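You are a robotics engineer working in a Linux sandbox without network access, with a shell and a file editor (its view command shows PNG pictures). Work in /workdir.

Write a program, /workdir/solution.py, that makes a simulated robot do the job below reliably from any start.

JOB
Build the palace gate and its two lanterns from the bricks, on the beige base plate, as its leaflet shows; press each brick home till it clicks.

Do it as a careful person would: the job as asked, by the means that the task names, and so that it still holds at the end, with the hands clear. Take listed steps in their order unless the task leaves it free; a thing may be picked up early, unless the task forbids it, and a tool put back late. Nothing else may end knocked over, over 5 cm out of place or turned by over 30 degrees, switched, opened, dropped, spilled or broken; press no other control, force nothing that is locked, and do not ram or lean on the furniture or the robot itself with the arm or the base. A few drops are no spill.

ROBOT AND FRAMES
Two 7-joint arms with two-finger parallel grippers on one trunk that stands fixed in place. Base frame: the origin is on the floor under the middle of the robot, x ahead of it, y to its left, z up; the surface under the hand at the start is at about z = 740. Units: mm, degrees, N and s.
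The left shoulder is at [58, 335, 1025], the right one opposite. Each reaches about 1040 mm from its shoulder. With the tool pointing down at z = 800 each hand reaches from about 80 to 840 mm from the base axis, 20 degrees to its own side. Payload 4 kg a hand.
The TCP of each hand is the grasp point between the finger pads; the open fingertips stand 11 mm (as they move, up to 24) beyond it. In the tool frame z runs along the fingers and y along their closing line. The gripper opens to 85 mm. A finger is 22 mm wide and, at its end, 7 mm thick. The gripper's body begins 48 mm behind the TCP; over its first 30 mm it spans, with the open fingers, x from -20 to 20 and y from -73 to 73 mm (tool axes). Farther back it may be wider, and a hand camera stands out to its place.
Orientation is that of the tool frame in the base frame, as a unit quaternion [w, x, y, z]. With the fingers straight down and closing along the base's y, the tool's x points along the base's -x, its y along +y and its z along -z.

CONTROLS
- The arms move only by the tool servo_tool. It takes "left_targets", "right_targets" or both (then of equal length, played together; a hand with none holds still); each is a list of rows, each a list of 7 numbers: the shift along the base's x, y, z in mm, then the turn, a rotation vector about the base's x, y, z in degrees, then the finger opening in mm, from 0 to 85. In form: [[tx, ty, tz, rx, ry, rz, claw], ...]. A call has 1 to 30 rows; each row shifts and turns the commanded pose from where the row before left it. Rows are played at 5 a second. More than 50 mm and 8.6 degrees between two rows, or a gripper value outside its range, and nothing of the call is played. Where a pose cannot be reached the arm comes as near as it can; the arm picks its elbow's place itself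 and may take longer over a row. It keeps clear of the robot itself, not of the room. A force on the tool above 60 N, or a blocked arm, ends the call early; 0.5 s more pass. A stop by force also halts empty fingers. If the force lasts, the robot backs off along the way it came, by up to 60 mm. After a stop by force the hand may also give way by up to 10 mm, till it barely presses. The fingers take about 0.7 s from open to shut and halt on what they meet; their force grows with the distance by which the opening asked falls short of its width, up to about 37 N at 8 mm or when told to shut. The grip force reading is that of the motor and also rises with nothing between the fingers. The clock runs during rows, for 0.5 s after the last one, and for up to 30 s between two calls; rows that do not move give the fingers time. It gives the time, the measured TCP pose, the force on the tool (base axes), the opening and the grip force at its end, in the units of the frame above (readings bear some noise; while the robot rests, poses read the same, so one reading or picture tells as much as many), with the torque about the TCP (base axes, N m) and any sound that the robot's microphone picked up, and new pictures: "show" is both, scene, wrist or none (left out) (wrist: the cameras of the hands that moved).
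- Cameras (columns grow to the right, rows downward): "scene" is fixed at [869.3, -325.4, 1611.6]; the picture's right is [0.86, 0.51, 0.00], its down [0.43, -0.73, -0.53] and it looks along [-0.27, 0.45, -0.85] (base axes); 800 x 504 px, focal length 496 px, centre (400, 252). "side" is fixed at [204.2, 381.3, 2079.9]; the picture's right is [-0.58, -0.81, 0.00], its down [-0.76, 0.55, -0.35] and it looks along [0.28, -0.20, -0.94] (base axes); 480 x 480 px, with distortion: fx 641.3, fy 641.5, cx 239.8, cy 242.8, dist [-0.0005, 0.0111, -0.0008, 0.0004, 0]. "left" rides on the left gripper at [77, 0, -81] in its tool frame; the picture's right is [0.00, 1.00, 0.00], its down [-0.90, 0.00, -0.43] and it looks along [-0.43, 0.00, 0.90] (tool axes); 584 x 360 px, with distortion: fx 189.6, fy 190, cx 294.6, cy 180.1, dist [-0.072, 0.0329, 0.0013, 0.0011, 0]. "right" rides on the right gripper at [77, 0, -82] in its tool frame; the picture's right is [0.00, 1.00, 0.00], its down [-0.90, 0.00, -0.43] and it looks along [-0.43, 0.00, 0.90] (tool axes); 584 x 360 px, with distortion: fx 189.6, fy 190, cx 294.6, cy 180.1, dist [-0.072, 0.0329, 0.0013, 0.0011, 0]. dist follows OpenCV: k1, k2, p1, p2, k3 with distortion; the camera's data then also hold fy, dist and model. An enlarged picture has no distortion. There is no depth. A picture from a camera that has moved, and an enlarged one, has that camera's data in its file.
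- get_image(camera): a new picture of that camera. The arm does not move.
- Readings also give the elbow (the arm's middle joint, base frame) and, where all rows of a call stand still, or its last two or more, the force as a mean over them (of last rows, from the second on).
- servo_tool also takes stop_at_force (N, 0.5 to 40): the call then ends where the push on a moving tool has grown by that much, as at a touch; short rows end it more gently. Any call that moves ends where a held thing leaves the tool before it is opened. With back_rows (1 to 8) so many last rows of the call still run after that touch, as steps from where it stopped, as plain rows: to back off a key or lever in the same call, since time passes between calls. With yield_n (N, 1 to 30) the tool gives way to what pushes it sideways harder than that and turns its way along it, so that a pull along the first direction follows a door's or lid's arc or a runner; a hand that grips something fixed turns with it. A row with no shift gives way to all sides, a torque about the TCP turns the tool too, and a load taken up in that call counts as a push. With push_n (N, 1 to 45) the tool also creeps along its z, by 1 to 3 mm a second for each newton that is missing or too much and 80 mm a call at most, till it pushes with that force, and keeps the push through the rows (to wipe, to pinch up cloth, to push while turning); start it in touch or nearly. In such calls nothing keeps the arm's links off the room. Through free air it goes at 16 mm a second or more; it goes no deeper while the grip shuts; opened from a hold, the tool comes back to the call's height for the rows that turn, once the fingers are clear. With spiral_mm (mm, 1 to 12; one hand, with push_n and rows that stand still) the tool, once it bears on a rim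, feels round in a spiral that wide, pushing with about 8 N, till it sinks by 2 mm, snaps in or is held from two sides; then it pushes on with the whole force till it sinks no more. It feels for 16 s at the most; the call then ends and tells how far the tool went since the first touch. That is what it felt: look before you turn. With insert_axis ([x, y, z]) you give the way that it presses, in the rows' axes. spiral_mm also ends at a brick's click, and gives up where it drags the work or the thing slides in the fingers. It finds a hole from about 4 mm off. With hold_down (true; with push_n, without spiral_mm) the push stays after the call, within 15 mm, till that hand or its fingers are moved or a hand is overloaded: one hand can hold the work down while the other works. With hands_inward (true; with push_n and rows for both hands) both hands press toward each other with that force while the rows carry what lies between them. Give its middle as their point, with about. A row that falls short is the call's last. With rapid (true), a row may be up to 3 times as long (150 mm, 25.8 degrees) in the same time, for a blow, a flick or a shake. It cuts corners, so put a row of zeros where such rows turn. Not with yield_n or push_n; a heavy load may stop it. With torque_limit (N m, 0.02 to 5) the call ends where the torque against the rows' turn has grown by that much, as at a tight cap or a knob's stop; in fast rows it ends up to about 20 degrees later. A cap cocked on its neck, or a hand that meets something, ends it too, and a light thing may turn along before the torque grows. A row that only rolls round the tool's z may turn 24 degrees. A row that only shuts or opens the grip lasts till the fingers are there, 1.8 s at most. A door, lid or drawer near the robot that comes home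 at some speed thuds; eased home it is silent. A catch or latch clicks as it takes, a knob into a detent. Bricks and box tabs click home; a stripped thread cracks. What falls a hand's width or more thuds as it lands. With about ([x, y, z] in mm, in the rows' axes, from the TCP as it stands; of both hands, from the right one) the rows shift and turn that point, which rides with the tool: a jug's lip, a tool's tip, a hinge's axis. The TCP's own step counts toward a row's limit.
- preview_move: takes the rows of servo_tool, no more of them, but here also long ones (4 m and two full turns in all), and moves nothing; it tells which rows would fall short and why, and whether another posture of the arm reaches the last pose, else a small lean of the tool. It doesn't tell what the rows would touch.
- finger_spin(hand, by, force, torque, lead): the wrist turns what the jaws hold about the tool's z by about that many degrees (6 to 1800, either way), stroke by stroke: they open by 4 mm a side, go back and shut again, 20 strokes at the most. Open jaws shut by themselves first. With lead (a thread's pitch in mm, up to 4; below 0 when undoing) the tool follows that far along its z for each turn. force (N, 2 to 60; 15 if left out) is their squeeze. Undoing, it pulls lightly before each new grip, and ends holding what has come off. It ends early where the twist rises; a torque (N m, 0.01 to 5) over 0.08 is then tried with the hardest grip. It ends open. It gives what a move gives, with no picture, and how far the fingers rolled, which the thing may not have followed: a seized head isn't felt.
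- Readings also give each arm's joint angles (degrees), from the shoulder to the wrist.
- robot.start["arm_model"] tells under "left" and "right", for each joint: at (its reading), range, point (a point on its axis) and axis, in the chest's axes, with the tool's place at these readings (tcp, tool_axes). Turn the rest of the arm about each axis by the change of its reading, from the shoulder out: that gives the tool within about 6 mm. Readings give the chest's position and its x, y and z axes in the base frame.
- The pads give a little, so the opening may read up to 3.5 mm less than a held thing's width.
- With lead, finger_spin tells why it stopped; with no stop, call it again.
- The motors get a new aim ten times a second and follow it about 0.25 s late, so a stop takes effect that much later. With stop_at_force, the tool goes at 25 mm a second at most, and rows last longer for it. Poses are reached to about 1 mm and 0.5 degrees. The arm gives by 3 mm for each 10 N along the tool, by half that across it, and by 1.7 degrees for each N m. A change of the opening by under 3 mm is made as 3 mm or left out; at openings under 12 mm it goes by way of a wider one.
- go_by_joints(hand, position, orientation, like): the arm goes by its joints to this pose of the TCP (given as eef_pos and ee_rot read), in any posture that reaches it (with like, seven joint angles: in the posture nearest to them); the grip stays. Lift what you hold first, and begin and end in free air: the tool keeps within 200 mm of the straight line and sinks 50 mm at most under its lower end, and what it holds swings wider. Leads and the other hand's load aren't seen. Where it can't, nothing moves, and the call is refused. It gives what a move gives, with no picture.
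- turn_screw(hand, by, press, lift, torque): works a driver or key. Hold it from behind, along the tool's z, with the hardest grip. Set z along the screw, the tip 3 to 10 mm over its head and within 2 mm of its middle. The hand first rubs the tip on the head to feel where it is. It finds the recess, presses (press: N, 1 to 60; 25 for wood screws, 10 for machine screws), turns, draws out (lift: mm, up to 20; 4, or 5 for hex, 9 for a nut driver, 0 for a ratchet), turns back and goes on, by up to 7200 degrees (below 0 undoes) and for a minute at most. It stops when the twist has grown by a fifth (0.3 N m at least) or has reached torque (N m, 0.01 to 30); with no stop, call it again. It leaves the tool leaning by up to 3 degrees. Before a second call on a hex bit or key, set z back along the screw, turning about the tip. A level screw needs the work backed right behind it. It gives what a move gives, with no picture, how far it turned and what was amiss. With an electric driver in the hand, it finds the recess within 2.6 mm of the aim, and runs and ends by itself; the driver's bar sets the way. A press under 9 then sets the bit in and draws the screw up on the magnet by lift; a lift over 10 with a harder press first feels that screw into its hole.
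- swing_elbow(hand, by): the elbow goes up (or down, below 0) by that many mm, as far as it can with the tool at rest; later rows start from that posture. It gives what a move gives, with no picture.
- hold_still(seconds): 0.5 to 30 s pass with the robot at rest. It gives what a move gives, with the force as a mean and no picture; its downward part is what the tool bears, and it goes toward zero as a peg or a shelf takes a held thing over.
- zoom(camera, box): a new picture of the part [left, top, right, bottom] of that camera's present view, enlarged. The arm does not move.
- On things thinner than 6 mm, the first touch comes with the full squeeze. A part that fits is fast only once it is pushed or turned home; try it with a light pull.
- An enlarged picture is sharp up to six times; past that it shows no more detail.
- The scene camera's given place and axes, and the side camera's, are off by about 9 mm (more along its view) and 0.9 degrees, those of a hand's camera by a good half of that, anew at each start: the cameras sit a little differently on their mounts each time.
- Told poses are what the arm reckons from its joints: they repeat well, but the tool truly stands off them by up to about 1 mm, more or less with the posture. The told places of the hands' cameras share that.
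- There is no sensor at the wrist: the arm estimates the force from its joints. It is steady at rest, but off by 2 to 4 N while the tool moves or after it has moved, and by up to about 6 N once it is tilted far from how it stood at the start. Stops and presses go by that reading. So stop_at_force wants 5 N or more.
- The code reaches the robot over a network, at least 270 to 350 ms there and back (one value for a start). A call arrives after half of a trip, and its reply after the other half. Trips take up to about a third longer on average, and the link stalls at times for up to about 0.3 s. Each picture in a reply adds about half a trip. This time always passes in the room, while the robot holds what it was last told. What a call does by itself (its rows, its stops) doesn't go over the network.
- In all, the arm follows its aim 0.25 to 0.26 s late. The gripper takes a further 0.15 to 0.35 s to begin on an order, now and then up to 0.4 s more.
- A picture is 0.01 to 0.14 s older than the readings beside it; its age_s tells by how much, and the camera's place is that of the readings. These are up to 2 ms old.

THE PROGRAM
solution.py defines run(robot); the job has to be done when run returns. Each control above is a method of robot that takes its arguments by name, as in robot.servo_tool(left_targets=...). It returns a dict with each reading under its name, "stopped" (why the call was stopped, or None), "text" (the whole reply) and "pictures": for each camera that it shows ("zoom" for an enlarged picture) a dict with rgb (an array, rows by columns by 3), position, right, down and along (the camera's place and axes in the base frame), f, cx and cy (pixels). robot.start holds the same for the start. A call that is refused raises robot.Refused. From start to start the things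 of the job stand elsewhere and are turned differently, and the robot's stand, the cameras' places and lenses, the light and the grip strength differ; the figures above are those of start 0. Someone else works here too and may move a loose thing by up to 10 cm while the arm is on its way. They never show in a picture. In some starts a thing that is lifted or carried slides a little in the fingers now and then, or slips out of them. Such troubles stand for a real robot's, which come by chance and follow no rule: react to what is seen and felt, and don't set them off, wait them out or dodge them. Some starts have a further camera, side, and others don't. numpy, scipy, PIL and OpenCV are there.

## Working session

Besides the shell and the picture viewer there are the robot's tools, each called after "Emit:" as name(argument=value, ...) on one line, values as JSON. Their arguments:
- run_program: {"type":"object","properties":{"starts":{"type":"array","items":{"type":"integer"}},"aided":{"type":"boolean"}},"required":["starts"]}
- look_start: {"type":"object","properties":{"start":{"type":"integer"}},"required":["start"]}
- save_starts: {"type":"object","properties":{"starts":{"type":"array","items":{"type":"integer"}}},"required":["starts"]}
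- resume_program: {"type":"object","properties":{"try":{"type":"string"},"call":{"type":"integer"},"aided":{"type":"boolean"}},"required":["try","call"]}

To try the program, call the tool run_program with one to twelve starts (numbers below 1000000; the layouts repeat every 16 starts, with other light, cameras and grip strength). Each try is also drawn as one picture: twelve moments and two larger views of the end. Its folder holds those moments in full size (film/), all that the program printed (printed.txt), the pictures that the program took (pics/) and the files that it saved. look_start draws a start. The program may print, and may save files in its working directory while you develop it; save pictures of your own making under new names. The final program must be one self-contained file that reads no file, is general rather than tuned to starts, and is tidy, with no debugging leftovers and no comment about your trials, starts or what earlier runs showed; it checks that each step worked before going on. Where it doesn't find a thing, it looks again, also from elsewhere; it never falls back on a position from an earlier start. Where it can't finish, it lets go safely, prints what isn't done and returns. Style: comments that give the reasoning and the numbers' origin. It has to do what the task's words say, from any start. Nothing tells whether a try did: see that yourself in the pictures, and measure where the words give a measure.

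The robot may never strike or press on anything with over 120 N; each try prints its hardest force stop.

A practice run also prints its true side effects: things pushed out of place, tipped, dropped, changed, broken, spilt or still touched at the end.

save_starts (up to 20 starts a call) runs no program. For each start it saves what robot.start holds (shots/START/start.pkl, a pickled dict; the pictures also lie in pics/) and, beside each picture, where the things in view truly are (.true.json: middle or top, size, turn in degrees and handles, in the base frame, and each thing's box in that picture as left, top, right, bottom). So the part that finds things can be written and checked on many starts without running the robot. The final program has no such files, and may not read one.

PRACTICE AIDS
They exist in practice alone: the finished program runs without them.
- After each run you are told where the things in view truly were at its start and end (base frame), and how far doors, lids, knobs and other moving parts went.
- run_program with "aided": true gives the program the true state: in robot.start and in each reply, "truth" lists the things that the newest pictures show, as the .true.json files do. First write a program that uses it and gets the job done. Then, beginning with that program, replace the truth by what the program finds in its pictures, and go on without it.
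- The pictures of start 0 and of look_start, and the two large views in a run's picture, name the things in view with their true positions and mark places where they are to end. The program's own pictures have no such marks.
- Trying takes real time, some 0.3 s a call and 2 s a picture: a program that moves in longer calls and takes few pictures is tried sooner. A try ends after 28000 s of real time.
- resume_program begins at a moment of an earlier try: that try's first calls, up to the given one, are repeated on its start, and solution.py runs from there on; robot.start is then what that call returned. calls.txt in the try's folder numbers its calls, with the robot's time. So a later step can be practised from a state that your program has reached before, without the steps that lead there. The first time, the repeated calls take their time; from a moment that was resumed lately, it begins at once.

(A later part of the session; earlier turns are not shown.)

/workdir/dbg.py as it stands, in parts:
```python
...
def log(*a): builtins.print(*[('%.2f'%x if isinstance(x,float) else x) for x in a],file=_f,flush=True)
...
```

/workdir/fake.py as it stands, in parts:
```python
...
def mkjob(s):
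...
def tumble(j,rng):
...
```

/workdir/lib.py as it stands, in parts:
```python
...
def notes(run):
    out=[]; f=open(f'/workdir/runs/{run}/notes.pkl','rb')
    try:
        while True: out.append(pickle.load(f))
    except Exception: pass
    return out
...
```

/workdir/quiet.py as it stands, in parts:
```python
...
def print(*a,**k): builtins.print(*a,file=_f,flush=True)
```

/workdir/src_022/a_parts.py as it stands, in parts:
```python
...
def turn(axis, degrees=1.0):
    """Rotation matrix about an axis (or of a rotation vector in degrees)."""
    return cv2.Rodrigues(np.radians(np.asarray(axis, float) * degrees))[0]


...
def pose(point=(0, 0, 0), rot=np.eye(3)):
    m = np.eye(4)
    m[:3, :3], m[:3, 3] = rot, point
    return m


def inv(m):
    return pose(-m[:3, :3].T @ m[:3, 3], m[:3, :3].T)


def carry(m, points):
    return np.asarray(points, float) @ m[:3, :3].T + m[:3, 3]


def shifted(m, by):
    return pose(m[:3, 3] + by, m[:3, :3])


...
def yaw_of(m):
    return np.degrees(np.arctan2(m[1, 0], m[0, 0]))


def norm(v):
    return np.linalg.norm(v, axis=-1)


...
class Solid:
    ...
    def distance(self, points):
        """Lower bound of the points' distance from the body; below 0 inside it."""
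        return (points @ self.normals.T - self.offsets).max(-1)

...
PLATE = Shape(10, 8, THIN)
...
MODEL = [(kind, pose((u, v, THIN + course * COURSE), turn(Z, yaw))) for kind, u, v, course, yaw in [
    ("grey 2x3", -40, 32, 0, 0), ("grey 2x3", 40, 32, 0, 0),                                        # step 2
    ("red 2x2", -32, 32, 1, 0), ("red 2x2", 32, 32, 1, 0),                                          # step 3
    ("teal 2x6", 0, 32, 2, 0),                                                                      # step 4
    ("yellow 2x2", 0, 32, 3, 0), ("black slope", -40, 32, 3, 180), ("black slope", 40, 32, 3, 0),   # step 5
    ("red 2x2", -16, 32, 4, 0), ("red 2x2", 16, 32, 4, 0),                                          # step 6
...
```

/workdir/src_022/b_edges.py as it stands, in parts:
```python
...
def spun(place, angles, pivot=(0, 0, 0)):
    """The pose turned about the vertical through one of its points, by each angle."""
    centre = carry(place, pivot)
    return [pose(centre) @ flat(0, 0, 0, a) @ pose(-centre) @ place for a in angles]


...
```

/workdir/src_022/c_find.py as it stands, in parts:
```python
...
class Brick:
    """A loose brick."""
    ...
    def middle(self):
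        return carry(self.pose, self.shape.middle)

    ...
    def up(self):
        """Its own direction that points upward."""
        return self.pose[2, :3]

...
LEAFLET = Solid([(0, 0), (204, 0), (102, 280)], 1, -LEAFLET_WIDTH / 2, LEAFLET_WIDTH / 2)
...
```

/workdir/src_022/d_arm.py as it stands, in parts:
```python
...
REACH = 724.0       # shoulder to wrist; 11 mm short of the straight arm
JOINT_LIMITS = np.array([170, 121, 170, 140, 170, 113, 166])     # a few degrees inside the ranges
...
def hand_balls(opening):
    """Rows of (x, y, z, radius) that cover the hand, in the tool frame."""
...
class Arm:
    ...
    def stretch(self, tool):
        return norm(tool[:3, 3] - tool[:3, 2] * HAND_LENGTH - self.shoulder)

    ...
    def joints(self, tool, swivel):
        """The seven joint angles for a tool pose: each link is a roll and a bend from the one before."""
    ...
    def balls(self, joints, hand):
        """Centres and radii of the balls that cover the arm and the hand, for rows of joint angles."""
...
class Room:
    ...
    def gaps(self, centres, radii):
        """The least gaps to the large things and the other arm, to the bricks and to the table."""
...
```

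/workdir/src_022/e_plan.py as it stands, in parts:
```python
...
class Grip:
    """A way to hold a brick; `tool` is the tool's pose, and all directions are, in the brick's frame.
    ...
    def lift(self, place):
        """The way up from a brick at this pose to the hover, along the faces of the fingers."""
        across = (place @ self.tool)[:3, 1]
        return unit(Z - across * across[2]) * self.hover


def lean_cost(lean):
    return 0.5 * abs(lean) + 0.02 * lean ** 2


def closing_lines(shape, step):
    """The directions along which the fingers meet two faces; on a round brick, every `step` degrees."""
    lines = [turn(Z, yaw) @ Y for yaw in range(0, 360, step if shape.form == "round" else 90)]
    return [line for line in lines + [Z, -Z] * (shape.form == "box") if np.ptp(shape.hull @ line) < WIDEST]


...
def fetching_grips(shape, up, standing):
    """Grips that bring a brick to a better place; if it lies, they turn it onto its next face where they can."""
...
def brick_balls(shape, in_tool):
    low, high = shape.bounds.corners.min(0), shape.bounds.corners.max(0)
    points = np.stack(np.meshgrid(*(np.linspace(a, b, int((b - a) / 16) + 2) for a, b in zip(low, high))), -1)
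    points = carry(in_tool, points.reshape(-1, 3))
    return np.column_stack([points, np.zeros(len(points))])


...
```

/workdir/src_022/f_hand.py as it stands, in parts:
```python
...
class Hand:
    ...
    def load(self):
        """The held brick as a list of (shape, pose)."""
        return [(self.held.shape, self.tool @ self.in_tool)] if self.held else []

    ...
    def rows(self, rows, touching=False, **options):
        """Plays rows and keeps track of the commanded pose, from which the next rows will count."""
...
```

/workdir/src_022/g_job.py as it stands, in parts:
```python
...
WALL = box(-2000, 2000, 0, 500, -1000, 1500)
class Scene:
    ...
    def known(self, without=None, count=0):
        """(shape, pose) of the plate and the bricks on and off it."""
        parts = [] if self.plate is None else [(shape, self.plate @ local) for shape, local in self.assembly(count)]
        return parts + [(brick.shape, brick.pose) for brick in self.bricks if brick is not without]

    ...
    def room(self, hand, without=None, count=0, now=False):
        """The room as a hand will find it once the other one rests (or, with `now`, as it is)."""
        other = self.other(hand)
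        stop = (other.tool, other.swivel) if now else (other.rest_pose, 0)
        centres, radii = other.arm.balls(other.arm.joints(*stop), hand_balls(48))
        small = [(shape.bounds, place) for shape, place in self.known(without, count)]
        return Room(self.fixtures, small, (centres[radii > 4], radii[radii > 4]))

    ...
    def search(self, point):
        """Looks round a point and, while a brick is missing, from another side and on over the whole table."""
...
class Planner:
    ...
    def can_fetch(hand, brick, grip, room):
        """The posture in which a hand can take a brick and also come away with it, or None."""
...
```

View /workdir/runs/022_start227/film.png

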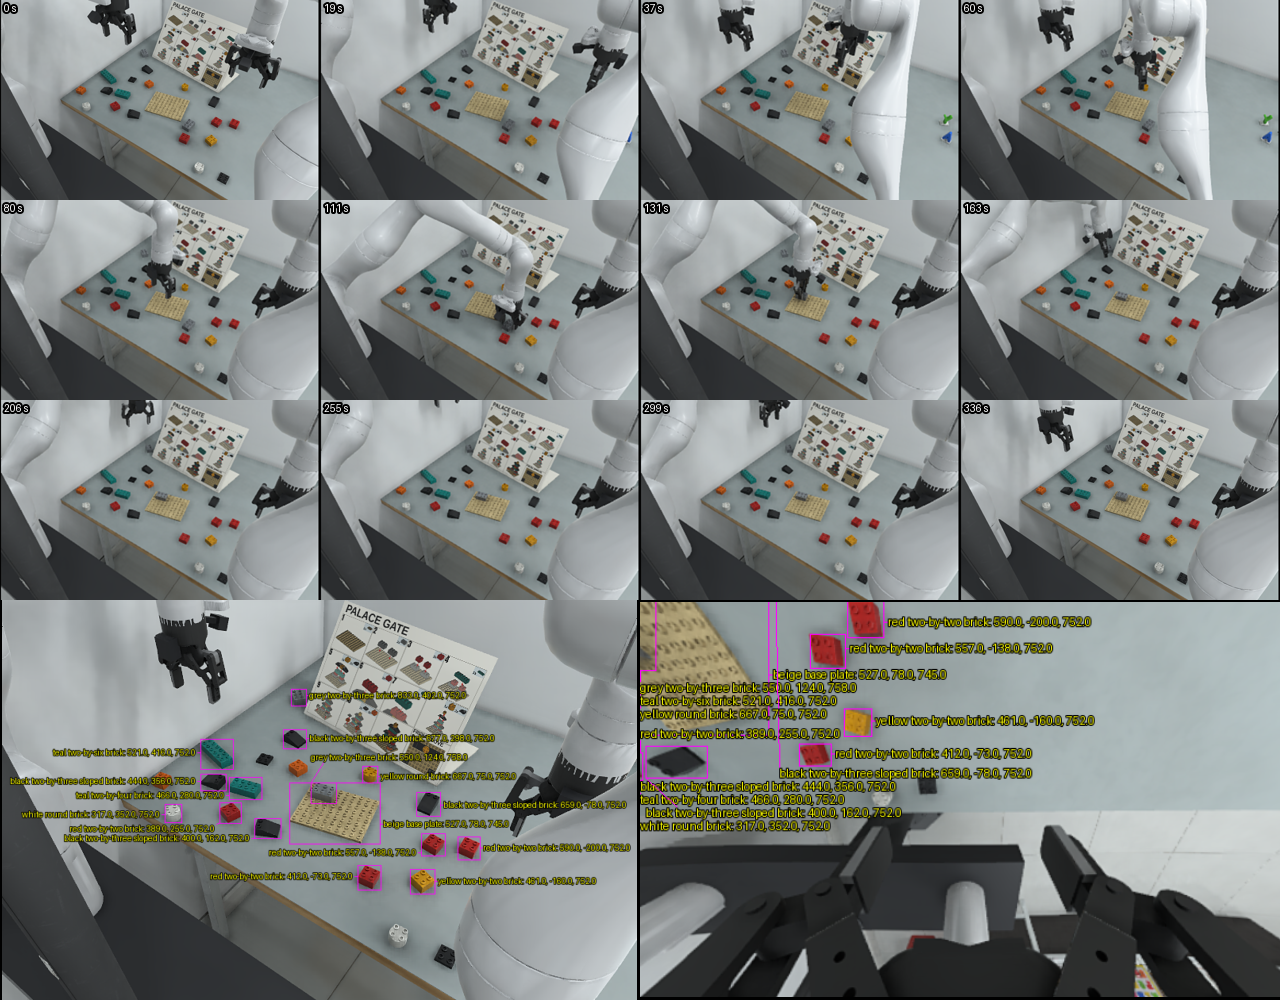

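```bash
cd /workdir && cat src/d_arm.py src/e_plan.py
```

```text
# ------------------------------------------------------------------ the arm and the hand

UPPER_ARM, FOREARM, HAND_LENGTH = 420.8, 314.4, 309.5      # from the arm model; the last is wrist to TCP
REACH = 724.0       # shoulder to wrist; 11 mm short of the straight arm
JOINT_LIMITS = np.array([170, 121, 170, 140, 170, 113, 166])     # a few degrees inside the ranges
CAMERA = pose((77, 0, -81.5), np.array([[0, 1, 0], [-0.903, 0, -0.43], [-0.43, 0, 0.903]]).T)    # in the tool frame
DOWN = turn(Y, 180)     # the tool's axes with the fingers straight down


def tip_length(opening):
    """How far the fingertips stand beyond the TCP; they swing on an arc."""
    return np.interp(opening, (0, 20, 32, 44, 60, 85), (23.8, 24.0, 23.3, 21.8, 18.8, 10.9))


# A finger's section from its tip back: (distance from the tip, thickness).
FINGER = ((0, 7), (10, 9), (20, 13), (29, 17), (38, 21))


def hand_balls(opening):
    """Rows of (x, y, z, radius) that cover the hand, in the tool frame."""
    half, tip = opening / 2, tip_length(opening)
    knuckle = 59 + max(opening - 44, 0) * 0.2
    side = [(x, half + t, tip - back, 0) for back, thick in FINGER for t in (0, thick) for x in (-11, 0, 11)]
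    side += [(x, y, z, 8) for x in (-12, 0, 12) for y, z in (
        (half + 24, tip - 51), ((half + 24 + knuckle) / 2, (tip - 126) / 2), (knuckle, -75), (half + 8, tip - 48),
        (45, -85), (25, -60))]
    side += [(x, 12, z, 5) for x in (-52, -40) for z in (-85, -100, -115)]                 # box on the back
    side += [(x, 9, z, 5) for x in (55, 73, 86, 98) for z in (-85, -107)]                  # camera
    side += [(x, y, z, 12) for x in (45, 70) for y in (12, 34) for z in (-152, -173)]      # wrist housing
    side = np.array(side, float)
    column = [(0, 0, -68, 20), (0, 0, -112, 42), (0, 0, -150, 46), (0, 0, -190, 49), (0, 0, -230, 52),
              (0, 0, -270, 58), (0, 0, -HAND_LENGTH, 62)]
    return np.vstack([side, side * (1, -1, 1, 1), column])


def hand_solids(opening):
    """The parts of the hand that its own camera sees, a little larger than they are."""
    half, tip = opening / 2, tip_length(opening)
    solids = [box(-26, 26, -48, 48, -120, -46)]
    for s in (1, -1):
        for width, outline in (
                (12.5, [(half + 0.6, tip + 1.5), (half + 9, tip + 1.5), (half + 24, tip - 38), (half + 0.6, tip - 39)]),
                (22, [(half + 3, tip - 37), (half + 34, tip - 41), (78, -75), (5, -75)])):
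            solids.append(Solid(np.array(outline) * (s, 1), 0, -width, width))
    return solids


def axis_turns(axis, degrees):
    return Rotation.from_rotvec(np.outer(degrees, axis), degrees=True).as_matrix()


class Arm:
    """An arm as a ball joint at shoulder and wrist with a hinge between, which is true to about 12 mm."""

    def __init__(self, name, shoulder):
        self.name, self.shoulder = name, np.asarray(shoulder, float)
        self.side = 1 if name == "left" else -1
        self.signs = np.array([-self.side, 1, self.side, 1, self.side, 1, self.side])

    def _elbow_circle(self, tool):
        line = tool[:3, 3] - tool[:3, 2] * HAND_LENGTH - self.shoulder
        length = norm(line)
        along = line / length
        up = unit(Z - along * along[2])
        return length, along, up, np.cross(up, along) * self.side

    def stretch(self, tool):
        return norm(tool[:3, 3] - tool[:3, 2] * HAND_LENGTH - self.shoulder)

    def swivel(self, tool, elbow):
        """How far the elbow leans outward from its highest place."""
        _, _, up, out = self._elbow_circle(tool)
        return np.degrees(np.arctan2((elbow - self.shoulder) @ out, (elbow - self.shoulder) @ up))

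    def joints(self, tool, swivel):
        """The seven joint angles for a tool pose: each link is a roll and a bend from the one before."""
        length, along, up, out = self._elbow_circle(tool)
        ahead = np.clip((UPPER_ARM ** 2 - FOREARM ** 2 + length ** 2) / (2 * length), 0, UPPER_ARM - 0.1)
        lean = np.radians(swivel)
        upper = along * ahead + np.sqrt(UPPER_ARM ** 2 - ahead ** 2) * (up * np.cos(lean) + out * np.sin(lean))
        angles, frame = [], np.eye(3)
        for link in (upper, along * length - upper, tool[:3, 2]):
            d = link @ frame
            roll, bend = np.degrees([np.arctan2(d[1], d[0]), np.arctan2(np.hypot(d[0], d[1]), d[2])])
            frame = frame @ turn(Z, roll) @ turn(Y, bend)
            angles += [roll, bend]
        angles.append(yaw_of(frame.T @ tool[:3, :3]) + 180)
        return wrap(np.array(angles) * self.signs)

    def places(self, joints):
        """Elbows, wrists and tool poses for rows of joint angles."""
        q = np.atleast_2d(joints) * self.signs
        upper = axis_turns(Z, q[:, 0]) @ axis_turns(Y, q[:, 1])
        fore = upper @ axis_turns(Z, q[:, 2]) @ axis_turns(Y, q[:, 3])
        hand = fore @ axis_turns(Z, q[:, 4]) @ axis_turns(Y, q[:, 5]) @ axis_turns(Z, q[:, 6] - 180)
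        elbows = self.shoulder + upper[:, :, 2] * UPPER_ARM
        wrists = elbows + fore[:, :, 2] * FOREARM
        tools = np.tile(np.eye(4), (len(q), 1, 1))
        tools[:, :3, :3], tools[:, :3, 3] = hand, wrists + hand[:, :, 2] * HAND_LENGTH
        return elbows, wrists, tools

    def give(self, tool, swivel, force):
        """The shift and the turn by which the tool yields to a force: each joint is a spring, and so is the tool."""
        elbows, wrists, _ = self.places(self.joints(tool, swivel))
        shift, spin = 0.15 * force + 0.18 * (force @ tool[:3, 2]) * tool[:3, 2], np.zeros(3)
        for joint, softness in ((self.shoulder, 1e-6), (elbows[0], 1e-6), (wrists[0], 2.8e-6)):     # rad / N mm
            lever = tool[:3, 3] - joint
            bend = softness * np.cross(lever, force)
            shift, spin = shift + np.cross(bend, lever), spin + np.degrees(bend)
        return shift, spin

    def balls(self, joints, hand):
        """Centres and radii of the balls that cover the arm and the hand, for rows of joint angles."""
        elbows, wrists, tools = self.places(joints)
        centres = [np.einsum("nij,kj->nki", tools[:, :3, :3], hand[:, :3]) + tools[:, None, :3, 3],
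                   elbows[:, None] + (self.shoulder - elbows)[:, None] * np.array([0, 0.2, 0.4, 0.6])[:, None],
                   elbows[:, None] + (wrists - elbows)[:, None] * np.array([0.2, 0.4, 0.6, 0.8])[:, None]]
        radii = np.r_[hand[:, 3], 80, 70, 65, 65, 62, 60, 60, 60]
        return np.concatenate(centres, 1).reshape(-1, 3), np.tile(radii, len(tools))


class Room:
    """What an arm has to keep clear of: the table, large things, bricks and the other arm."""

    def __init__(self, large, small, other_arm):
        self.other_arm = other_arm
        self.large = [(solid, inv(place)) for solid, place in large]
        self.normals = np.array([solid.normals @ place[:3, :3].T for solid, place in small]).reshape(-1, 3)
        self.offsets = np.array([solid.offsets + solid.normals @ place[:3, :3].T @ place[:3, 3]
                                 for solid, place in small]).reshape(-1)
        self.top = max([carry(place, solid.corners)[:, 2].max() for solid, place in small], default=TABLE)

    def gaps(self, centres, radii):
        """The least gaps to the large things and the other arm, to the bricks and to the table."""
        wide = min([(solid.distance(carry(back, centres)) - radii).min() for solid, back in self.large],
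                   default=99.0)
        (others, sizes), big = self.other_arm, radii > 4
        squares = np.sum(centres[big] ** 2, 1)[:, None] + np.sum(others ** 2, 1) - 2 * centres[big] @ others.T
        wide = min(wide, (np.sqrt(np.abs(squares)) - radii[big, None] - sizes).min() - 15)
        low, close = centres[:, 2] - radii < self.top + 30, 30.0
        if low.any() and len(self.offsets):
            apart = (centres[low] @ self.normals.T - self.offsets).reshape(low.sum(), -1, 6).max(2)
            close = min(close, (apart.min(1) - radii[low]).min())
        return wide, close, (centres[:, 2] - radii).min() - TABLE


# Gaps to keep: large things are placed to about 4 mm, bricks seen from near by to 1 mm.
WIDE_GAP, CLOSE_GAP = 10.0, 2.5
TRAVEL_GAPS = ((WIDE_GAP, 8.0, 8.0), (7.0, 3.5, 5.0))       # as Room.gaps gives them: as a rule, and at a pinch


def postures(arm, tools, hand, room, close=CLOSE_GAP):
    """The best (cost, swivel, joint angles) in which an arm passes through the tool poses, or None."""
    stretch = [arm.stretch(tool) for tool in tools]
    if max(stretch) > REACH or min(stretch) < 255:
        return None
    for swivel in (0, -25, 25):
        joints = np.array([arm.joints(tool, swivel) for tool in tools])
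        if (np.abs(joints) > JOINT_LIMITS).any() or np.ptp(joints, axis=0).max() > 90:
            continue
        wide, near, low = room.gaps(*arm.balls(joints, hand))
        if near < close or low < 0:
            return None
        if wide >= WIDE_GAP:
            cost = (0.25 * max(max(stretch) - 695, 0) + 0.12 * abs(swivel) + 0.4 * max(25 - wide, 0)
                    + 0.8 * max(close + 6 - near, 0) + 0.15 * max(np.abs(joints[:, 6]).max() - 150, 0))
            return cost, swivel, joints
    return None


def within_reach(arm, tool, reach=REACH - 4):
    """The tool pose, drawn in level toward the shoulder as far as the arm's reach demands."""
    line = tool[:3, 3] - tool[:3, 2] * HAND_LENGTH - arm.shoulder
    excess = norm(line[:2]) - np.sqrt(max(reach ** 2 - line[2] ** 2, 0))
    return shifted(tool, -max(excess, 0) * unit(line * (1, 1, 0)))


def route(arm, start, goal, hand, room, floor, gaps):
    """Stops (tool pose, swivel) from one such pair to another, as low over `floor` as is clear, or None.

    Between stops the joints turn evenly, so the way of every ball is known.
    """
    ends = [room.gaps(*arm.balls(arm.joints(*stop), hand)) for stop in (start, goal)]
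    needed = np.minimum(gaps, np.min(ends, 0) - 1.5)

    def clear(a, b):
        qa, qb = arm.joints(*a), arm.joints(*b)
        count = int(3 + norm(a[0][:3, 3] - b[0][:3, 3]) / 12 + np.abs(qa - qb).max() / 5)
        joints = np.linspace(qa, qb, count)
        return (np.abs(joints[1:]) < JOINT_LIMITS + 4).all() and all(room.gaps(*arm.balls(joints, hand)) >= needed)

    def link(a, b, inward, depth):
        """Stops after a up to b. Even turns make the tool sag or bulge, so long ways are split."""
        middle = arm.places((arm.joints(*a) + arm.joints(*b)) / 2)[2][0]
        level = (a[0][2, 3] + b[0][2, 3]) / 2
        if not inward and abs(middle[2, 3] - level) < 20 and clear(a, b):
            return [b]
        if depth == 0:
            return None
        middle[2, 3] = level
        middle[:2, 3] += inward * unit(arm.shoulder[:2] * (1, 0.5) - middle[:2, 3])
        stop = within_reach(arm, middle), (a[1] + b[1]) / 2
        first = link(a, stop, 0, depth - 1)
        second = first and link(stop, b, 0, depth - 1)
        return second and first + second

    def raised(stop, rise, inward):
        tool = shifted(stop[0], Z * rise + inward * unit((arm.shoulder * (1, 0.5, 0) - stop[0][:3, 3]) * (1, 1, 0)))
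        return within_reach(arm, tool), stop[1]

    heights = start[0][2, 3], goal[0][2, 3]
    levels = sorted({max(level, floor) for level in (*heights, *np.arange(min(heights) + 30, TABLE + 330, 35))})
    for aside, inward in ((0, 0), (0, 90), (60, 0), (60, 90), (120, 150)):
        for level in levels:
            stops = [start]
            if level > heights[0] + 1 or aside:
                stops.append(raised(start, max(level - heights[0], 0), aside))
            leave = len(stops)
            if level > heights[1] + 1 or aside:
                stops.append(raised(goal, max(level - heights[1], 0), aside))
            stops.append(goal)
            way = []
            for k, (a, b) in enumerate(zip(stops, stops[1:]), 1):
                part = link(a, b, inward, 2) if k == leave else link(a, b, 0, 0)
                if not part:
                    break
                way += part
            else:
                return way
    return None


# ------------------------------------------------------------------ choosing grips

HOVER = 38.0        # lift that takes fingertips and a held brick 14 mm over the bricks that lie about
SEAT_HOVER = 30.0
WIDEST = 69.0       # leaves the open fingers 8 mm a side
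PAD = np.mgrid[-10:11:2, 0:1, -29:0:2].reshape(3, -1).T     # points 2 mm apart on a finger's pad, from its tip


class Grip:
    """A way to hold a brick; `tool` is the tool's pose, and all directions are, in the brick's frame.

    The fingers close along `across` and point along `down`, a little past the brick's middle. Their
    tips stay `lowest` over its lowest point while `up` points upward, and while `release` does.
    In a tight corner the hand may stand awry: off the middle `along` the faces, with a `roll` toward
    one of them, or `skew` to them, turned about the vertical.
    """

    def __init__(self, shape, across, down, up, release, lowest, cost, along=0.0, roll=0.0, skew=0.0):
        extent = shape.hull @ across
        self.width, self.release, self.lowest = np.ptp(extent), release, lowest
        self.opening = self.width + 16
        self.cost = cost + 0.6 * abs(along) + 2 * abs(roll) + 1.2 * abs(skew) + 8 * (abs(self.width - 32) > 4)
        axes = turn(np.cross(across, up), roll) @ np.column_stack([np.cross(across, down), across, down])
        tips = shape.middle + across * (extent.min() + self.width / 2 - shape.middle @ across)
        tips += unit(np.cross(across, up)) * along
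        if shape.form == "slope":
            tips += Z * (LIP - COURSE) / 2 if self.width > 40 else -X * 8     # by its low end, or by its full height
        pivot = tips.copy()
        tips += axes[:, 2] * min(8, 0.4 * np.ptp(shape.body.corners @ down))
        for way in (up, release, up):
            dip = 11 * abs(axes[:, 0] @ way) + (self.opening / 2 + 7) * abs(axes[:, 1] @ way)
            rise = way - across * (way @ across)
            tips += rise * max((shape.hull @ way).min() + lowest + dip - tips @ way, 0) / (rise @ way)
        self.tool = pose(tips - axes[:, 2] * tip_length(self.width), axes)
        self.hover = max(HOVER, (shape.hull @ up).max() - tips @ up + 14)
        # A hold is firm where each pad covers 30 square mm of a face. A rolled hand does not
        # turn the brick square to it but holds it by an edge, so its pads must reach farther over.
        solid = shape.bounds if abs(across[2]) > 0.9 else shape.body
        self.firm = True
        for side, face in ((-1, extent.min() + 0.4), (1, extent.max() - 0.4)):
            pad = carry(self.tool, PAD + (0, side * self.width / 2, tip_length(self.width)))
            pad += np.outer(face - pad @ across, across)
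            self.firm &= 4 * np.sum(solid.distance(pad) < 0) > (60 if roll else 30)
        twist = pose(pivot, turn(up, skew)) @ pose(-pivot)
        self.squaring = inv(self.tool) @ twist @ self.tool      # the brick's turn if the fingers undo the skew
        if skew:
            self.tool = twist @ self.tool
            self.opening = 2 * np.abs((shape.hull - pivot) @ self.tool[:3, 1]).max() + 14
            self.firm &= self.opening <= 85
        self.in_tool = inv(self.tool)

    def holding(self, in_tool):
        """The same grip with the brick at this pose in the tool frame."""
        grip = copy.copy(self)
        grip.in_tool, grip.tool = in_tool, inv(in_tool)
        return grip

    def lift(self, place):
        """The way up from a brick at this pose to the hover, along the faces of the fingers."""
        across = (place @ self.tool)[:3, 1]
        return unit(Z - across * across[2]) * self.hover


def lean_cost(lean):
    return 0.5 * abs(lean) + 0.02 * lean ** 2


def closing_lines(shape, step):
    """The directions along which the fingers meet two faces; on a round brick, every `step` degrees."""
    lines = [turn(Z, yaw) @ Y for yaw in range(0, 360, step if shape.form == "round" else 90)]
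    return [line for line in lines + [Z, -Z] * (shape.form == "box") if np.ptp(shape.hull @ line) < WIDEST]


def building_grips(kind, on_plate):
    """Grips across two studs' width, with the hand leaning about the closing line if reach needs it."""
    shape = KINDS[kind]
    # The fingertips stay clear of the plate's studs, or of the brick below.
    lowest = 1.2 if shape.height < COURSE else STUD_HEIGHT + 2.2 if on_plate else 4.0
    grips = [Grip(shape, line, turn(line, lean) @ -Z, Z, Z, lowest, lean_cost(lean) + 3 * (np.abs(line).max() < 0.9))
             for line in closing_lines(shape, 45) if abs(np.ptp(shape.hull @ line) - 32) < 1
             for lean in (0, 5, -5, 10, -10, 15, -15, 20, -20, 26, -26)]
    return sorted(grips, key=lambda grip: grip.cost)


def turns_left(shape, rest):
    """How often a brick that rests so has to be laid on its next face before it stands."""
    too_long = abs(rest[1]) > 0.9 and 2 * shape.half[0] > WIDEST     # to be turned about its length
    return 0 if rest[2] > 0.9 else 2 if rest[2] < -0.5 or too_long else 1


def tipping_angle(shape, rest, side):
    """How far a brick that rests so may lean away from `side` and still fall back."""
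    heights, centre = shape.hull @ rest, shape.middle + Z * 1.5     # the studs and the closed top weigh
    base = shape.hull[heights < heights.min() + 0.5]
    return np.degrees(np.arctan2(((centre - base) @ side).max(), centre @ rest - heights.min()))


AWRY = [{way: sign * amount} for way, amounts in (("along", (8, 16)), ("roll", (8, 16, 24)), ("skew", (15, 30, 45)))
        for amount in amounts for sign in (1, -1)]


def fetching_grips(shape, up, standing):
    """Grips that bring a brick to a better place; if it lies, they turn it onto its next face where they can."""
    low = shape.height < COURSE or shape.form == "slope"
    heights = (1.2 if low else 2.5,) if standing else (2.5, 3.5, 4.5, 8, 13)
    grips = []
    for line in closing_lines(shape, 15):
        level = unit(up - line * (up @ line))
        for rest in shape.rests if abs(line @ up) < 0.6 else ():
            angle = angle_between(level, rest)
            gain = turns_left(shape, shape.rest_near(up)) - turns_left(shape, rest)
            if abs(rest @ line) > 0.01 or angle > (120 if gain > 0 else 45) or gain < 0:
                continue
            # The hand cannot lean far enough for a whole quarter turn; the brick falls the last bit by itself.
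            if angle > 50:
                tipping = tipping_angle(shape, rest, unit(level - rest * (level @ rest)))
                angle -= min(0.55 * tipping, 25, angle - 50)
            angle *= np.sign(np.cross(level, rest) @ line)
            length = np.ptp(shape.hull @ np.cross(line, level))
            awry = [way for way in AWRY if abs(angle) < 1 and abs(way.get("along", 0)) < 0.2 * length + 2]
            grips += [Grip(shape, line, turn(line, angle / 2 + lean) @ -level, up, turn(line, angle) @ level, lowest,
                           lean_cost(lean) + 0.7 * (lowest - heights[0]) + 60 * turns_left(shape, rest), **way)
                      for lean in (0, 8, -8, 16, -16, 24, -24, 32, -32, 42, -42) for lowest in heights
                      for way in [{}] + awry * (lowest < 5)]

    def clears_table(grip):
        balls = hand_balls(grip.opening)
        heights = carry(inv(grip.in_tool), balls[:, :3]) @ grip.release - balls[:, 3]
        return heights.min() > (shape.hull @ grip.release).min() + 1

    return sorted((grip for grip in grips if grip.firm and clears_table(grip)), key=lambda grip: grip.cost)


def brick_balls(shape, in_tool):
    low, high = shape.bounds.corners.min(0), shape.bounds.corners.max(0)
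    points = np.stack(np.meshgrid(*(np.linspace(a, b, int((b - a) / 16) + 2) for a, b in zip(low, high))), -1)
    points = carry(in_tool, points.reshape(-1, 3))
    return np.column_stack([points, np.zeros(len(points))])


def can_take(arm, place, grip, room, close=CLOSE_GAP):
    """The posture in which a brick at this pose can be taken or let go, or None."""
    tools = [shifted(place @ grip.tool, grip.lift(place) * share) for share in (0, 0.5, 1)]
    return postures(arm, tools, hand_balls(grip.opening), room, close)


def can_seat(arm, seat, grip, room, close=1.0):
    tools = [shifted(seat @ grip.tool, Z * height) for height in (0, SEAT_HOVER)]
    return postures(arm, tools, hand_balls(grip.width + 8), room, close)


def symmetric(shape, place):
    return [place @ flat(0, 0, 0, yaw) for yaw in range(0, 360, shape.symmetry)]
```

```bash
cd /workdir && cat fake.py | head -120; grep -n "LEAFLET" -B1 -A3 src/a_parts.py src/c_find.py | head -80; for r in runs/022_* runs/021_* runs/018_*; do grep -v "^    " $r/log.txt | awk -v r=$r '/^PLAN/{p=$0} /^SETBACK.*(did not close|not where it was)/{print r, substr(p,1,48), "|", $0}' | head -2 | cut -c6-150; done
```

```text
from lib import *
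import lib,sys
class Refused(Exception): pass
class Robot:
    Refused=Refused
    def __init__(s):
        s.start=pickle.load(open('shots/0/start.pkl','rb')); s.t=0; s.calls=0; s.high=0
        s.arm={h:Arm(h,(60,330*k,1025)) for h,k in (('left',1),('right',-1))}
        s.tool={h:toolpose(s.start,h) for h in s.arm}; s.sw={h:s.arm[h].swivel(s.tool[h],np.array(s.start[h+'_elbow'])) for h in s.arm}; s.op={h:85. for h in s.arm}; s.width=31.7
    def reply(s):
        r={'stopped':None,'time':s.t}; s.calls+=1
        for h,T in s.tool.items():
            x,y,z,w=Rotation.from_matrix(T[:3,:3]).as_quat(); q=s.arm[h].joints(T,s.sw[h])
            r.update({h+'_eef_pos':T[:3,3].copy(),h+'_ee_rot':[w,x,y,z],h+'_force':[0,0,0],h+'_opening':s.op[h] or s.width,h+'_elbow':s.arm[h].places(q)[0][0],h+'_ft_torque':0,h+'_grip_force':0})
        return r
    def servo_tool(s,**k):
        for h in s.arm:
            for r in k.get(h+'_targets',[]):
                s.tool[h]=pose(s.tool[h][:3,3]+r[:3],turn(r[3:6])@s.tool[h][:3,:3]); s.op[h]=r[6]; s.t+=.2
        s.t+=.9; return s.reply()
    def go_by_joints(s,hand,position,orientation,like):
        a=s.arm[hand]; q0=a.joints(s.tool[hand],s.sw[hand]); e,_,T=a.places(np.array(like))
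        s.tool[hand]=pose(position,Rotation.from_quat([*orientation[1:],orientation[0]]).as_matrix()); s.sw[hand]=a.swivel(s.tool[hand],e[0])
        s.t+=1.3+abs(q0-like).max()/25; return s.reply()
W=pickle.load(open('data/world.pkl','rb'))
def mkjob(s):
    w=W[s]; r=Robot(); j=Job(r); c=j.scene
    c.fixtures=[(LEAFLET,w['leaflet']),(WALL,w['wall'] if w['wall'] is not None else flat(600,560,740,0))]
    c.bricks=[Brick(k,flat(*p[:2,3],TABLE,yaw_of(p))) for k,p,q in w['bricks']]; c.plate=w['plate']
    c.ground=cv2.convexHull(np.float32([b.middle for b in c.bricks]+list(carry(c.plate,PLATE.body.corners)))[:,:2].copy())
    for h,y in zip(c.hands,(377,-37)): c.travel(h,pose((590,y,1000),turn(Z,90*h.arm.side)@DOWN))
    j.planner.orient_plate(); j.origin=c.plate[:3,3]
    c.sight=lambda h,b:True; c.measure_plate=lambda h,l,cv:(None,c.plate); c.inspect=lambda h:0
    j.feel_for_studs=lambda h,home,r:h.move(shifted(home,Z*3))
    for h in c.hands:
        h.measure_held=lambda:True; h.push_down=lambda l,h=h:setattr(h,"clicks",h.clicks+1)
    return r,j
def tumble(j,rng):
    c=j.scene; b=next(b for b in c.bricks if b.kind==MODEL[c.built][0]); sh=b.shape
    for _ in range(300):
        onplate=rng.random()<.3
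        p=carry(c.plate,rng.uniform(-1,1,3)*(70,54,0)) if onplate else b.middle+(c.plate[:3,3]-b.middle)*rng.random()+rng.normal(0,50,3)
        rest=sh.rests[rng.integers(len(sh.rests))] if sh.form!='round' else sh.rests[rng.choice([0,1,3,-1])]
        if abs(rest[0])>.99 and sh.half[0]>30: continue
        P=sh.lying(turn(Z,rng.uniform(0,360))@righting(rest),p,TABLE+10.55*onplate)
        pts=brick_balls(sh,P)[:,:3]
        if p[0]>350 and all(s.distance(carry(inv(q),pts+Z*.3)).min()>0 for s,q in [(s.bounds,q) for s,q in c.known(b)]+c.fixtures) and (onplate or PLATE.body.distance(carry(inv(c.plate),pts*(1,1,0)+Z*743)).min()>0): break
    b.pose=P; return '<%s %s%s %s>'%(b.kind.replace(' ',''),np.round(rest,1).tolist(),' P' if onplate else '',(carry(inv(c.plate),b.middle) if onplate else b.middle)[:2].round().tolist())
if __name__=='__main__':
  prob=float(sys.argv[1])
  for s in map(int,sys.argv[2:]) if sys.argv[2:] else range(16):
    t=time.time(); r,j=mkjob(s%16); c=j.scene; out=[]; rng=np.random.default_rng(s); seen=-1; worst=0
    try:
        while c.built<20:
            if seen<c.built and rng.random()<prob: out.append(tumble(j,rng))
            seen=c.built; t1=time.time()
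            p=j.planner.plan(); r.width=p.grip.width; worst=max(worst,time.time()-t1)
            lean=angle_between((p.brick.pose@p.grip.tool)[:3,2],-Z)
            out.append((p.hand.name[0].upper() if p.final else '['+p.hand.name[0])+('%.0f'%lean if lean>1 else '')+('w' if p.grip.width>40 else 'z' if p.grip.width<28 else '')+('' if p.final else ('' if p.brick.kind==MODEL[c.built][0] else p.brick.kind)+']'))
            j.take(p); (j.seat if p.final else j.put_down)(p)
            if len(out)>85: break
        j.clear_hands()
    except Setback as e: out.append('SETBACK '+str(e))
    print(s,'cpu %.0f/%.0f sim %.0f'%(time.time()-t,worst,r.t),' '.join(out),flush=True)
src/c_find.py-346-# The leaflet is an A3 tent card whose pages lean by 20 degrees; x points from its front foot to its back.
src/c_find.py:347:LEAFLET_WIDTH = 420.0
src/c_find.py:348:LEAFLET = Solid([(0, 0), (204, 0), (102, 280)], 1, -LEAFLET_WIDTH / 2, LEAFLET_WIDTH / 2)
src/c_find.py-349-
src/c_find.py-350-
src/c_find.py-351-def find_leaflet(views, plate):
--
src/c_find.py-353-    steps = np.minimum(step_map(views, 0, 2, 1), step_map(views, 0, 8, 1))
src/c_find.py:354:    score, middle, yaw = best_line(steps, LEAFLET_WIDTH, np.arange(50, 130.1, 1.0), MAP[..., 0] > plate[0])
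src/c_find.py-355-    return flat(*middle, TABLE, yaw - 90) if score > 0.1 else None
src/c_find.py-356-
src/c_find.py-357-
022_start220 PLAN 15 white round [586.14 218.5  749.6 ] left  | SETBACK 15 the white round is not where it was
022_start221 PLAN 6 black slope [702.29 206.8  749.6 ] left f | SETBACK 6 the black slope is not where it was
022_start224 PLAN 7 black slope [581.94 411.14 749.6 ] left f | SETBACK 7 the black slope is not where it was
022_start227 PLAN 1 grey 2x3 [783.34 397.02 749.6 ] left [725 | SETBACK 1 the fingers did not close on the grey 2x3
022_start231 PLAN 1 grey 2x3 [472.39 341.8  749.6 ] left fina | SETBACK 1 the grey 2x3 is not where it was
021_start211 PLAN 14 white round [ 328.9  -178.26  749.6 ] le | SETBACK 14 the fingers did not close on the white round
021_start213 PLAN 9 red 2x2 [672.5  -52.57 749.6 ] left final | SETBACK 9 the red 2x2 is not where it was
021_start215 PLAN 11 black slope [702.14 170.32 749.6 ] left  | SETBACK 11 the black slope is not where it was
021_start216 PLAN 16 orange 2x2 [657.86 309.04 749.6 ] left f | SETBACK 16 the orange 2x2 is not where it was
018_start104 PLAN 17 orange 2x2 [406.81 512.55 749.6 ] left f | SETBACK 17 the fingers did not close on the orange 2x2
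018_start107 PLAN 1 grey 2x3 [641.55  69.21 749.6 ] right fin | SETBACK 1 the grey 2x3 is not where it was
018_start109 PLAN 13 yellow round [718.81  72.66 749.6 ] left | SETBACK 13 the yellow round is not where it was
018_start110 PLAN 9 red 2x2 [ 494.74 -207.01  749.6 ] right f | SETBACK 9 the red 2x2 is not where it was
018_start111 PLAN 5 yellow 2x2 [ 612.06 -213.09  749.6 ] righ | SETBACK 5 the yellow 2x2 is not where it was
018_start98 PLAN 17 orange 2x2 [567.67 424.52 749.6 ] left f | SETBACK 17 the fingers did not close on the orange 2x2
```

```bash
cd /workdir && cat > /tmp/c227.py <<'EOF'
from fake import *
import collections
N=notes('022_start227')
e=[x for x in N if x['tag']=='round'][-1]
r,j=mkjob(3); c=j.scene
c.fixtures=[(LEAFLET,e['fixtures'][0]),(WALL,e['fixtures'][1])]
c.bricks=[Brick(k,p) for k,p in e['bricks']]; c.plate=e['plate']; c.built=1
b=[b for b in c.bricks if b.kind=='grey 2x3'][0]
print(b.middle,yaw_of(b.pose),'leaflet corners',carry(e['fixtures'][0],LEAFLET.corners)[:, :].round().tolist(),'wall',e['fixtures'][1][:3,3],yaw_of(e['fixtures'][1]))
print('dist to leaflet',LEAFLET.distance(carry(inv(e['fixtures'][0]),b.middle)),'wall',WALL.distance(carry(inv(e['fixtures'][1]),b.middle)))
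h=c.hands[0]; room=c.room(h,b); why=collections.Counter(); rows=[]
for g in fetching_grips(b.shape,b.up,True):
    tools=[shifted(b.pose@g.tool,g.lift(b.pose)*s) for s in (0,.5,1)]
    st=max(h.arm.stretch(t) for t in tools)
    if st>REACH: why['reach']+=1; continue
    best=None
    for sw in (0,-25,25):
        q=np.array([h.arm.joints(t,sw) for t in tools])
        if (abs(q)>JOINT_LIMITS).any(): continue
        gp=room.gaps(*h.arm.balls(q,hand_balls(g.opening)))
        if best is None or gp[0]>best[0]: best=gp
    if best is None: why['joint']+=1; continue
    why['gap']+=1; rows.append((round(best[0],1),round(best[1],1),round(best[2],1),round(st),g.width.round(),round(g.opening),(b.pose@g.tool)[:3,2].round(2).tolist(),(b.pose@g.tool)[:3,1].round(2).tolist(),round(g.cost)))
print(why)
for x in sorted(rows,reverse=True)[:10]: print(x)
EOF
./py /tmp/c227.py
```

```text
[834.35 403.11 749.6 ] 49.12007793042039 leaflet corners [[735.0, -64.0, 740.0], [937.0, -92.0, 740.0], [836.0, -78.0, 1020.0], [793.0, 352.0, 740.0], [995.0, 324.0, 740.0], [894.0, 338.0, 1020.0]] wall [599. 495. 740.] -1.0
dist to leaflet 56.37556502475627 wall 87.77188667678627
Counter({'reach': 352, 'gap': 126, 'joint': 2})
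(4.2, 30.0, 5.9, 716, 48.0, 64, [0.2, 0.01, -0.98], [0.65, 0.75, 0.14], 29)
(2.4, 30.0, 4.7, 716, 32.0, 48, [0.2, 0.02, -0.98], [-0.75, 0.65, -0.14], 21)
(-0.2, 30.0, 4.7, 716, 32.0, 48, [0.2, 0.02, -0.98], [0.75, -0.65, 0.14], 21)
(-3.6, 30.0, 7.5, 617, 48.0, 71, [0.52, -0.1, -0.85], [0.19, 0.98, 0.0], 80)
(-3.6, 30.0, 7.5, 617, 48.0, 71, [0.52, -0.1, -0.85], [-0.19, -0.98, 0.0], 80)
(-6.6, 30.0, 7.8, 656, 48.0, 71, [0.4, -0.08, -0.91], [0.19, 0.98, 0.0], 68)
(-6.6, 30.0, 7.8, 656, 48.0, 71, [0.4, -0.08, -0.91], [-0.19, -0.98, 0.0], 68)
(-7.2, 30.0, 8.3, 561, 32.0, 70, [0.67, 0.05, -0.74], [0.07, -1.0, 0.0], 110)
(-7.2, 30.0, 8.3, 561, 32.0, 70, [0.67, 0.05, -0.74], [-0.07, 1.0, 0.0], 110)
(-8.0, 30.0, 4.6, 685, 32.0, 48, [0.28, 0.12, -0.95], [0.75, -0.65, 0.14], 29)
```

```bash
cd /workdir && cat > /tmp/mv.py <<'EOF'
import glob,re,numpy as np
for f in sorted(glob.glob('runs/02[12]_*/log.txt')+glob.glob('runs/018_*/log.txt')):
    L=[l for l in open(f) if not l.startswith('  ')]
    for i,l in enumerate(L):
        if l.startswith('PLAN'): p=l
        if re.match('SETBACK.*(did not close|not where it was)',l):
            a=np.array(re.search(r'\[([^\]]*)\]',p).group(1).split(),float)
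            for m in L[i:i+12]:
                g=re.search(r"found \[\('([^']*)', array\(\[([^\]]*)\]",m)
                if g:
                    b=np.array(g.group(2).split(','),float); print(f[5:17],g.group(1),a[:2].round(),b[:2].round(),'d %.0f'%np.linalg.norm(a-b)); break
            break
EOF
./py /tmp/mv.py
```

```text
018_start104 orange 2x2 [407. 513.] [369. 561.] d 61
018_start107 grey 2x3 [642.  69.] [693.  64.] d 52
018_start109 yellow round [719.  73.] [678.  40.] d 52
018_start110 red 2x2 [ 495. -207.] [ 454. -143.] d 76
018_start111 yellow 2x2 [ 612. -213.] [ 679. -263.] d 84
018_start98/ orange 2x2 [568. 425.] [573. 455.] d 31
021_start211 white round [ 329. -178.] [ 387. -176.] d 58
021_start213 red 2x2 [672. -53.] [593. -46.] d 80
021_start215 black slope [702. 170.] [646. 157.] d 57
021_start216 orange 2x2 [658. 309.] [638. 242.] d 70
022_start220 white round [586. 218.] [511. 154.] d 99
022_start227 grey 2x3 [783. 397.] [834. 403.] d 51
022_start231 grey 2x3 [472. 342.] [541. 283.] d 91
```

```bash
cd /workdir && cat > moved.py <<'EOF'
# share of person-moved bricks for which no grip exists (other loose bricks ignored)
from fake import *
import functools
def cases(s,n):
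    r,j=mkjob(s); c=j.scene; rng=np.random.default_rng(s); all_=list(c.bricks); out=[]
    for b in all_:
        k=0
        while k<n:
            a=rng.uniform(0,360); P=shifted(b.pose,turn(Z,a)@X*rng.uniform(30,100))
            P=spun(P,[rng.uniform(-5,5)],b.shape.middle)[0]
            pts=brick_balls(b.shape,P)[:,:3]
            if all(sd.distance(carry(inv(q),pts+Z*.3)).min()>15 for sd,q in [(sd.bounds,q) for sd,q in c.known(b)]+c.fixtures):
                k+=1; out.append(Brick(b.kind,P))
    return j,out
GR={}
def grips(b):
    if b.kind not in GR: GR[b.kind]=fetching_grips(b.shape,Z,True)
    return GR[b.kind]
if __name__=='__main__':
    bad=[];tot=0
    for s in range(16):
        j,bs=cases(s,int(sys.argv[1])); c=j.scene; c.bricks=[]; rooms={h:c.room(h) for h in c.hands}
        for b in bs:
            tot+=1
            if not any(j.planner.can_fetch(h,b,g,rooms[h]) for g in grips(b) for h in c.hands):
                bad.append((s,b.kind,b.pose)); print(s,b.kind,b.middle[:2].round(),'yaw %.0f'%yaw_of(b.pose),'leaf %.0f wall %.0f plate %.0f'%tuple(sd.distance(carry(inv(q),b.middle)) for sd,q in c.fixtures+[(PLATE.body,c.plate)]),flush=True)
    print(len(bad),tot); pickle.dump(bad,open('/tmp/bad.pkl','wb'))
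EOF
time ./py moved.py 6
```

```text
3 grey 2x3 [837. 393.] yaw 50 leaf 50 wall 98 plate 307
9 black slope [927. 417.] yaw 86 leaf 47 wall 70 plate 264
11 grey 2x3 [841. 490.] yaw 118 leaf 95 wall 53 plate 489
3 1920
real	1m30.603s
user	1m55.615s
sys	0m1.259s
```

```bash
cd /workdir && cat > /tmp/c227b.py <<'EOF'
from fake import *
N=notes('022_start227')
e=[x for x in N if x['tag']=='round'][-1]
r,j=mkjob(3); c=j.scene
c.fixtures=[(LEAFLET,e['fixtures'][0]),(WALL,e['fixtures'][1])]
c.bricks=[Brick(k,p) for k,p in e['bricks']]; c.plate=e['plate']; c.built=1
b=[b for b in c.bricks if b.kind=='grey 2x3'][0]
todo=[(j,b)]
for s,k,P in pickle.load(open('/tmp/bad.pkl','rb')):
    r,j=mkjob(s); j.scene.bricks=[]; todo.append((j,Brick(k,P)))
for j,b in todo:
    c=j.scene; h=c.hands[0]; room=c.room(h,b); rng=np.random.default_rng(0); rows=[]; t=time.time(); ok=0
    lines=[l for l in closing_lines(b.shape,15) if abs(l[2])<.5]
    for _ in range(4000):
        line=lines[rng.integers(len(lines))]; lean,along,roll,skew=rng.uniform(-1,1,4)*(45,8,24,45)
        g=Grip(b.shape,line,turn(line,lean)@-Z,Z,Z,1.2 if b.shape.form=='slope' else 2.5,lean_cost(lean),along,roll,skew)
        if not g.firm: continue
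        tools=[shifted(b.pose@g.tool,g.lift(b.pose)*s) for s in (0,.5,1)]
        st=max(h.arm.stretch(t) for t in tools)
        if st>REACH: continue
        best=None
        for sw in (0,-25,25):
            q=np.array([h.arm.joints(t,sw) for t in tools])
            if (abs(q)>JOINT_LIMITS).any(): continue
            gp=room.gaps(*h.arm.balls(q,hand_balls(g.opening)))
            if best is None or gp[0]>best[0]: best=gp
        if best is None or best[2]<0: continue
        f=best[0]>=10 and bool(j.planner.can_fetch(h,b,g,room)); ok+=f
        rows.append((round(best[0],1),round(best[2],1),round(st),g.width.round(),round(g.opening),np.round([lean,along,roll,skew]).tolist(),round(g.cost),f))
    print(b.kind,b.middle,'ok',ok,'gap>5',sum(r[0]>5 for r in rows),'%.0fs'%(time.time()-t))
    for x in sorted(rows,reverse=True)[:5]: print('  ',x)
EOF
./py /tmp/c227b.py
```

```text
grey 2x3 [834.35 403.11 749.6 ] ok 2 gap>5 4 3s
   (12.3, 5.1, 698, 32.0, 55, [-8.0, 4.0, -13.0, 6.0], 41, True)
   (11.3, 5.4, 681, 32.0, 62, [-7.0, -4.0, -16.0, 14.0], 55, True)
   (8.9, 6.6, 714, 32.0, 64, [-4.0, -4.0, -11.0, 18.0], 47, False)
   (6.1, 5.6, 690, 32.0, 60, [-11.0, -2.0, -12.0, 14.0], 50, False)
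   (4.1, 4.8, 691, 32.0, 50, [-8.0, -3.0, -14.0, -1.0], 36, False)
grey 2x3 [836.67 393.01 749.6 ] ok 0 gap>5 3 3s
   (6.6, 5.6, 693, 32.0, 64, [-2.0, -4.0, -17.0, 16.0], 56, False)
   (6.3, 5.1, 699, 32.0, 55, [-8.0, 4.0, -13.0, 6.0], 41, False)
   (5.3, 5.4, 682, 32.0, 62, [-7.0, -4.0, -16.0, 14.0], 55, False)
   (2.3, 7.2, 706, 48.0, 68, [15.0, 5.0, -2.0, 9.0], 38, False)
   (2.3, 6.6, 715, 32.0, 64, [-4.0, -4.0, -11.0, 18.0], 47, False)
black slope [927.02 416.96 749.6 ] ok 0 gap>5 0 1s
   (-25.6, 5.2, 717, 32.0, 72, [-38.0, 3.0, -12.0, -29.0], 108, False)
   (-25.9, 6.7, 717, 32.0, 71, [37.0, -7.0, 5.0, -39.0], 108, False)
   (-26.5, 7.0, 701, 32.0, 81, [-40.0, -1.0, -9.0, -37.0], 115, False)
   (-28.2, 9.1, 700, 32.0, 84, [-40.0, -2.0, -4.0, -44.0], 115, False)
   (-32.2, 7.8, 714, 32.0, 78, [45.0, -1.0, -2.0, -42.0], 118, False)
grey 2x3 [840.87 489.67 749.6 ] ok 8 gap>5 36 2s
   (16.7, 7.9, 704, 32.0, 73, [-18.0, 1.0, -12.0, -38.0], 86, True)
   (15.7, 10.2, 710, 48.0, 81, [-17.0, -8.0, -6.0, 32.0], 76, True)
   (15.3, 7.7, 720, 32.0, 70, [-13.0, -1.0, -11.0, -33.0], 73, True)
   (13.4, 8.2, 704, 32.0, 76, [-20.0, 5.0, -13.0, -34.0], 88, True)
   (12.7, 10.1, 712, 48.0, 80, [-22.0, -7.0, -3.0, 37.0], 84, True)
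```

```bash
cd /workdir && cat > tumbled.py <<'EOF'
# tumbled bricks for which no grip exists (other loose bricks ignored)
from fake import *
GR={}
def grips(b):
    key=(b.kind,tuple(b.up.round(3)))
    if key not in GR: GR[key]=fetching_grips(b.shape,b.up,b.standing)
    return GR[key]
if __name__=='__main__':
    bad=[];tot=0
    for s in range(16):
        r,j=mkjob(s); c=j.scene; all_=list(c.bricks); rng=np.random.default_rng(s+100)
        for rep in range(int(sys.argv[1])):
            c.built=int(rng.integers(20)); b0=[b for b in all_ if b.kind==MODEL[c.built][0]]; b0=b0[rng.integers(len(b0))]
            b=Brick(b0.kind,b0.pose); c.bricks=[b]; what=tumble(j,rng); tot+=1
            rooms={h:c.room(h,b) for h in c.hands}
            if not any(j.planner.can_fetch(h,b,g,rooms[h]) for g in grips(b) for h in c.hands):
                bad.append((s,c.built,b.kind,b.pose)); print(s,c.built,what,b.middle[:2].round(),'leaf %.0f wall %.0f'%tuple(sd.distance(carry(inv(q),b.middle)) for sd,q in c.fixtures),'onplate',carry(inv(c.plate),b.middle)[:2].round(),flush=True)
    print(len(bad),tot); pickle.dump(bad,open('/tmp/badt.pkl','wb'))
EOF
time ./py tumbled.py 40
```

```text
0 15 <whiteround [1.0, 0.0, 0.0] P [2.0, 47.0]> [585. 122.] leaf 293 wall 421 onplate [ 2. 47.]
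2 19 <blackcap [-1.0, 0.0, 0.0] P [-14.0, -7.0]> [611.   0.] leaf 242 wall 498 onplate [-14.  -7.]
4 17 <orange2x2 [1.0, 0.0, 0.0] P [7.0, 8.0]> [652.  57.] leaf 211 wall 440 onplate [7. 8.]
5 19 <blackcap [-1.0, 0.0, 0.0] P [-2.0, 24.0]> [613. 109.] leaf 253 wall 436 onplate [-2. 24.]
8 18 <blackcap [1.0, 0.0, 0.0] P [19.0, 6.0]> [571. 132.] leaf 226 wall 428 onplate [19.  6.]
12 14 <whiteround [-0.0, -0.0, -1.0] P [18.0, -18.0]> [695.  43.] leaf 121 wall 452 onplate [ 18. -18.]
12 13 <yellowround [1.0, 0.0, 0.0] P [44.0, -18.0]> [698.  69.] leaf 114 wall 426 onplate [ 44. -18.]
12 11 <blackslope [0.0, 1.0, 0.0] P [1.0, -22.0]> [698.  26.] leaf 122 wall 469 onplate [  1. -22.]
14 11 <blackslope [0.0, 1.0, 0.0] P [3.0, -2.0]> [529. 144.] leaf 154 wall 400 onplate [ 3. -2.]
15 18 <blackcap [1.0, 0.0, 0.0] P [-11.0, 8.0]> [533.   4.] leaf 327 wall 492 onplate [-11.   8.]
10 640
real	3m0.113s
user	3m24.532s
sys	0m0.548s
```

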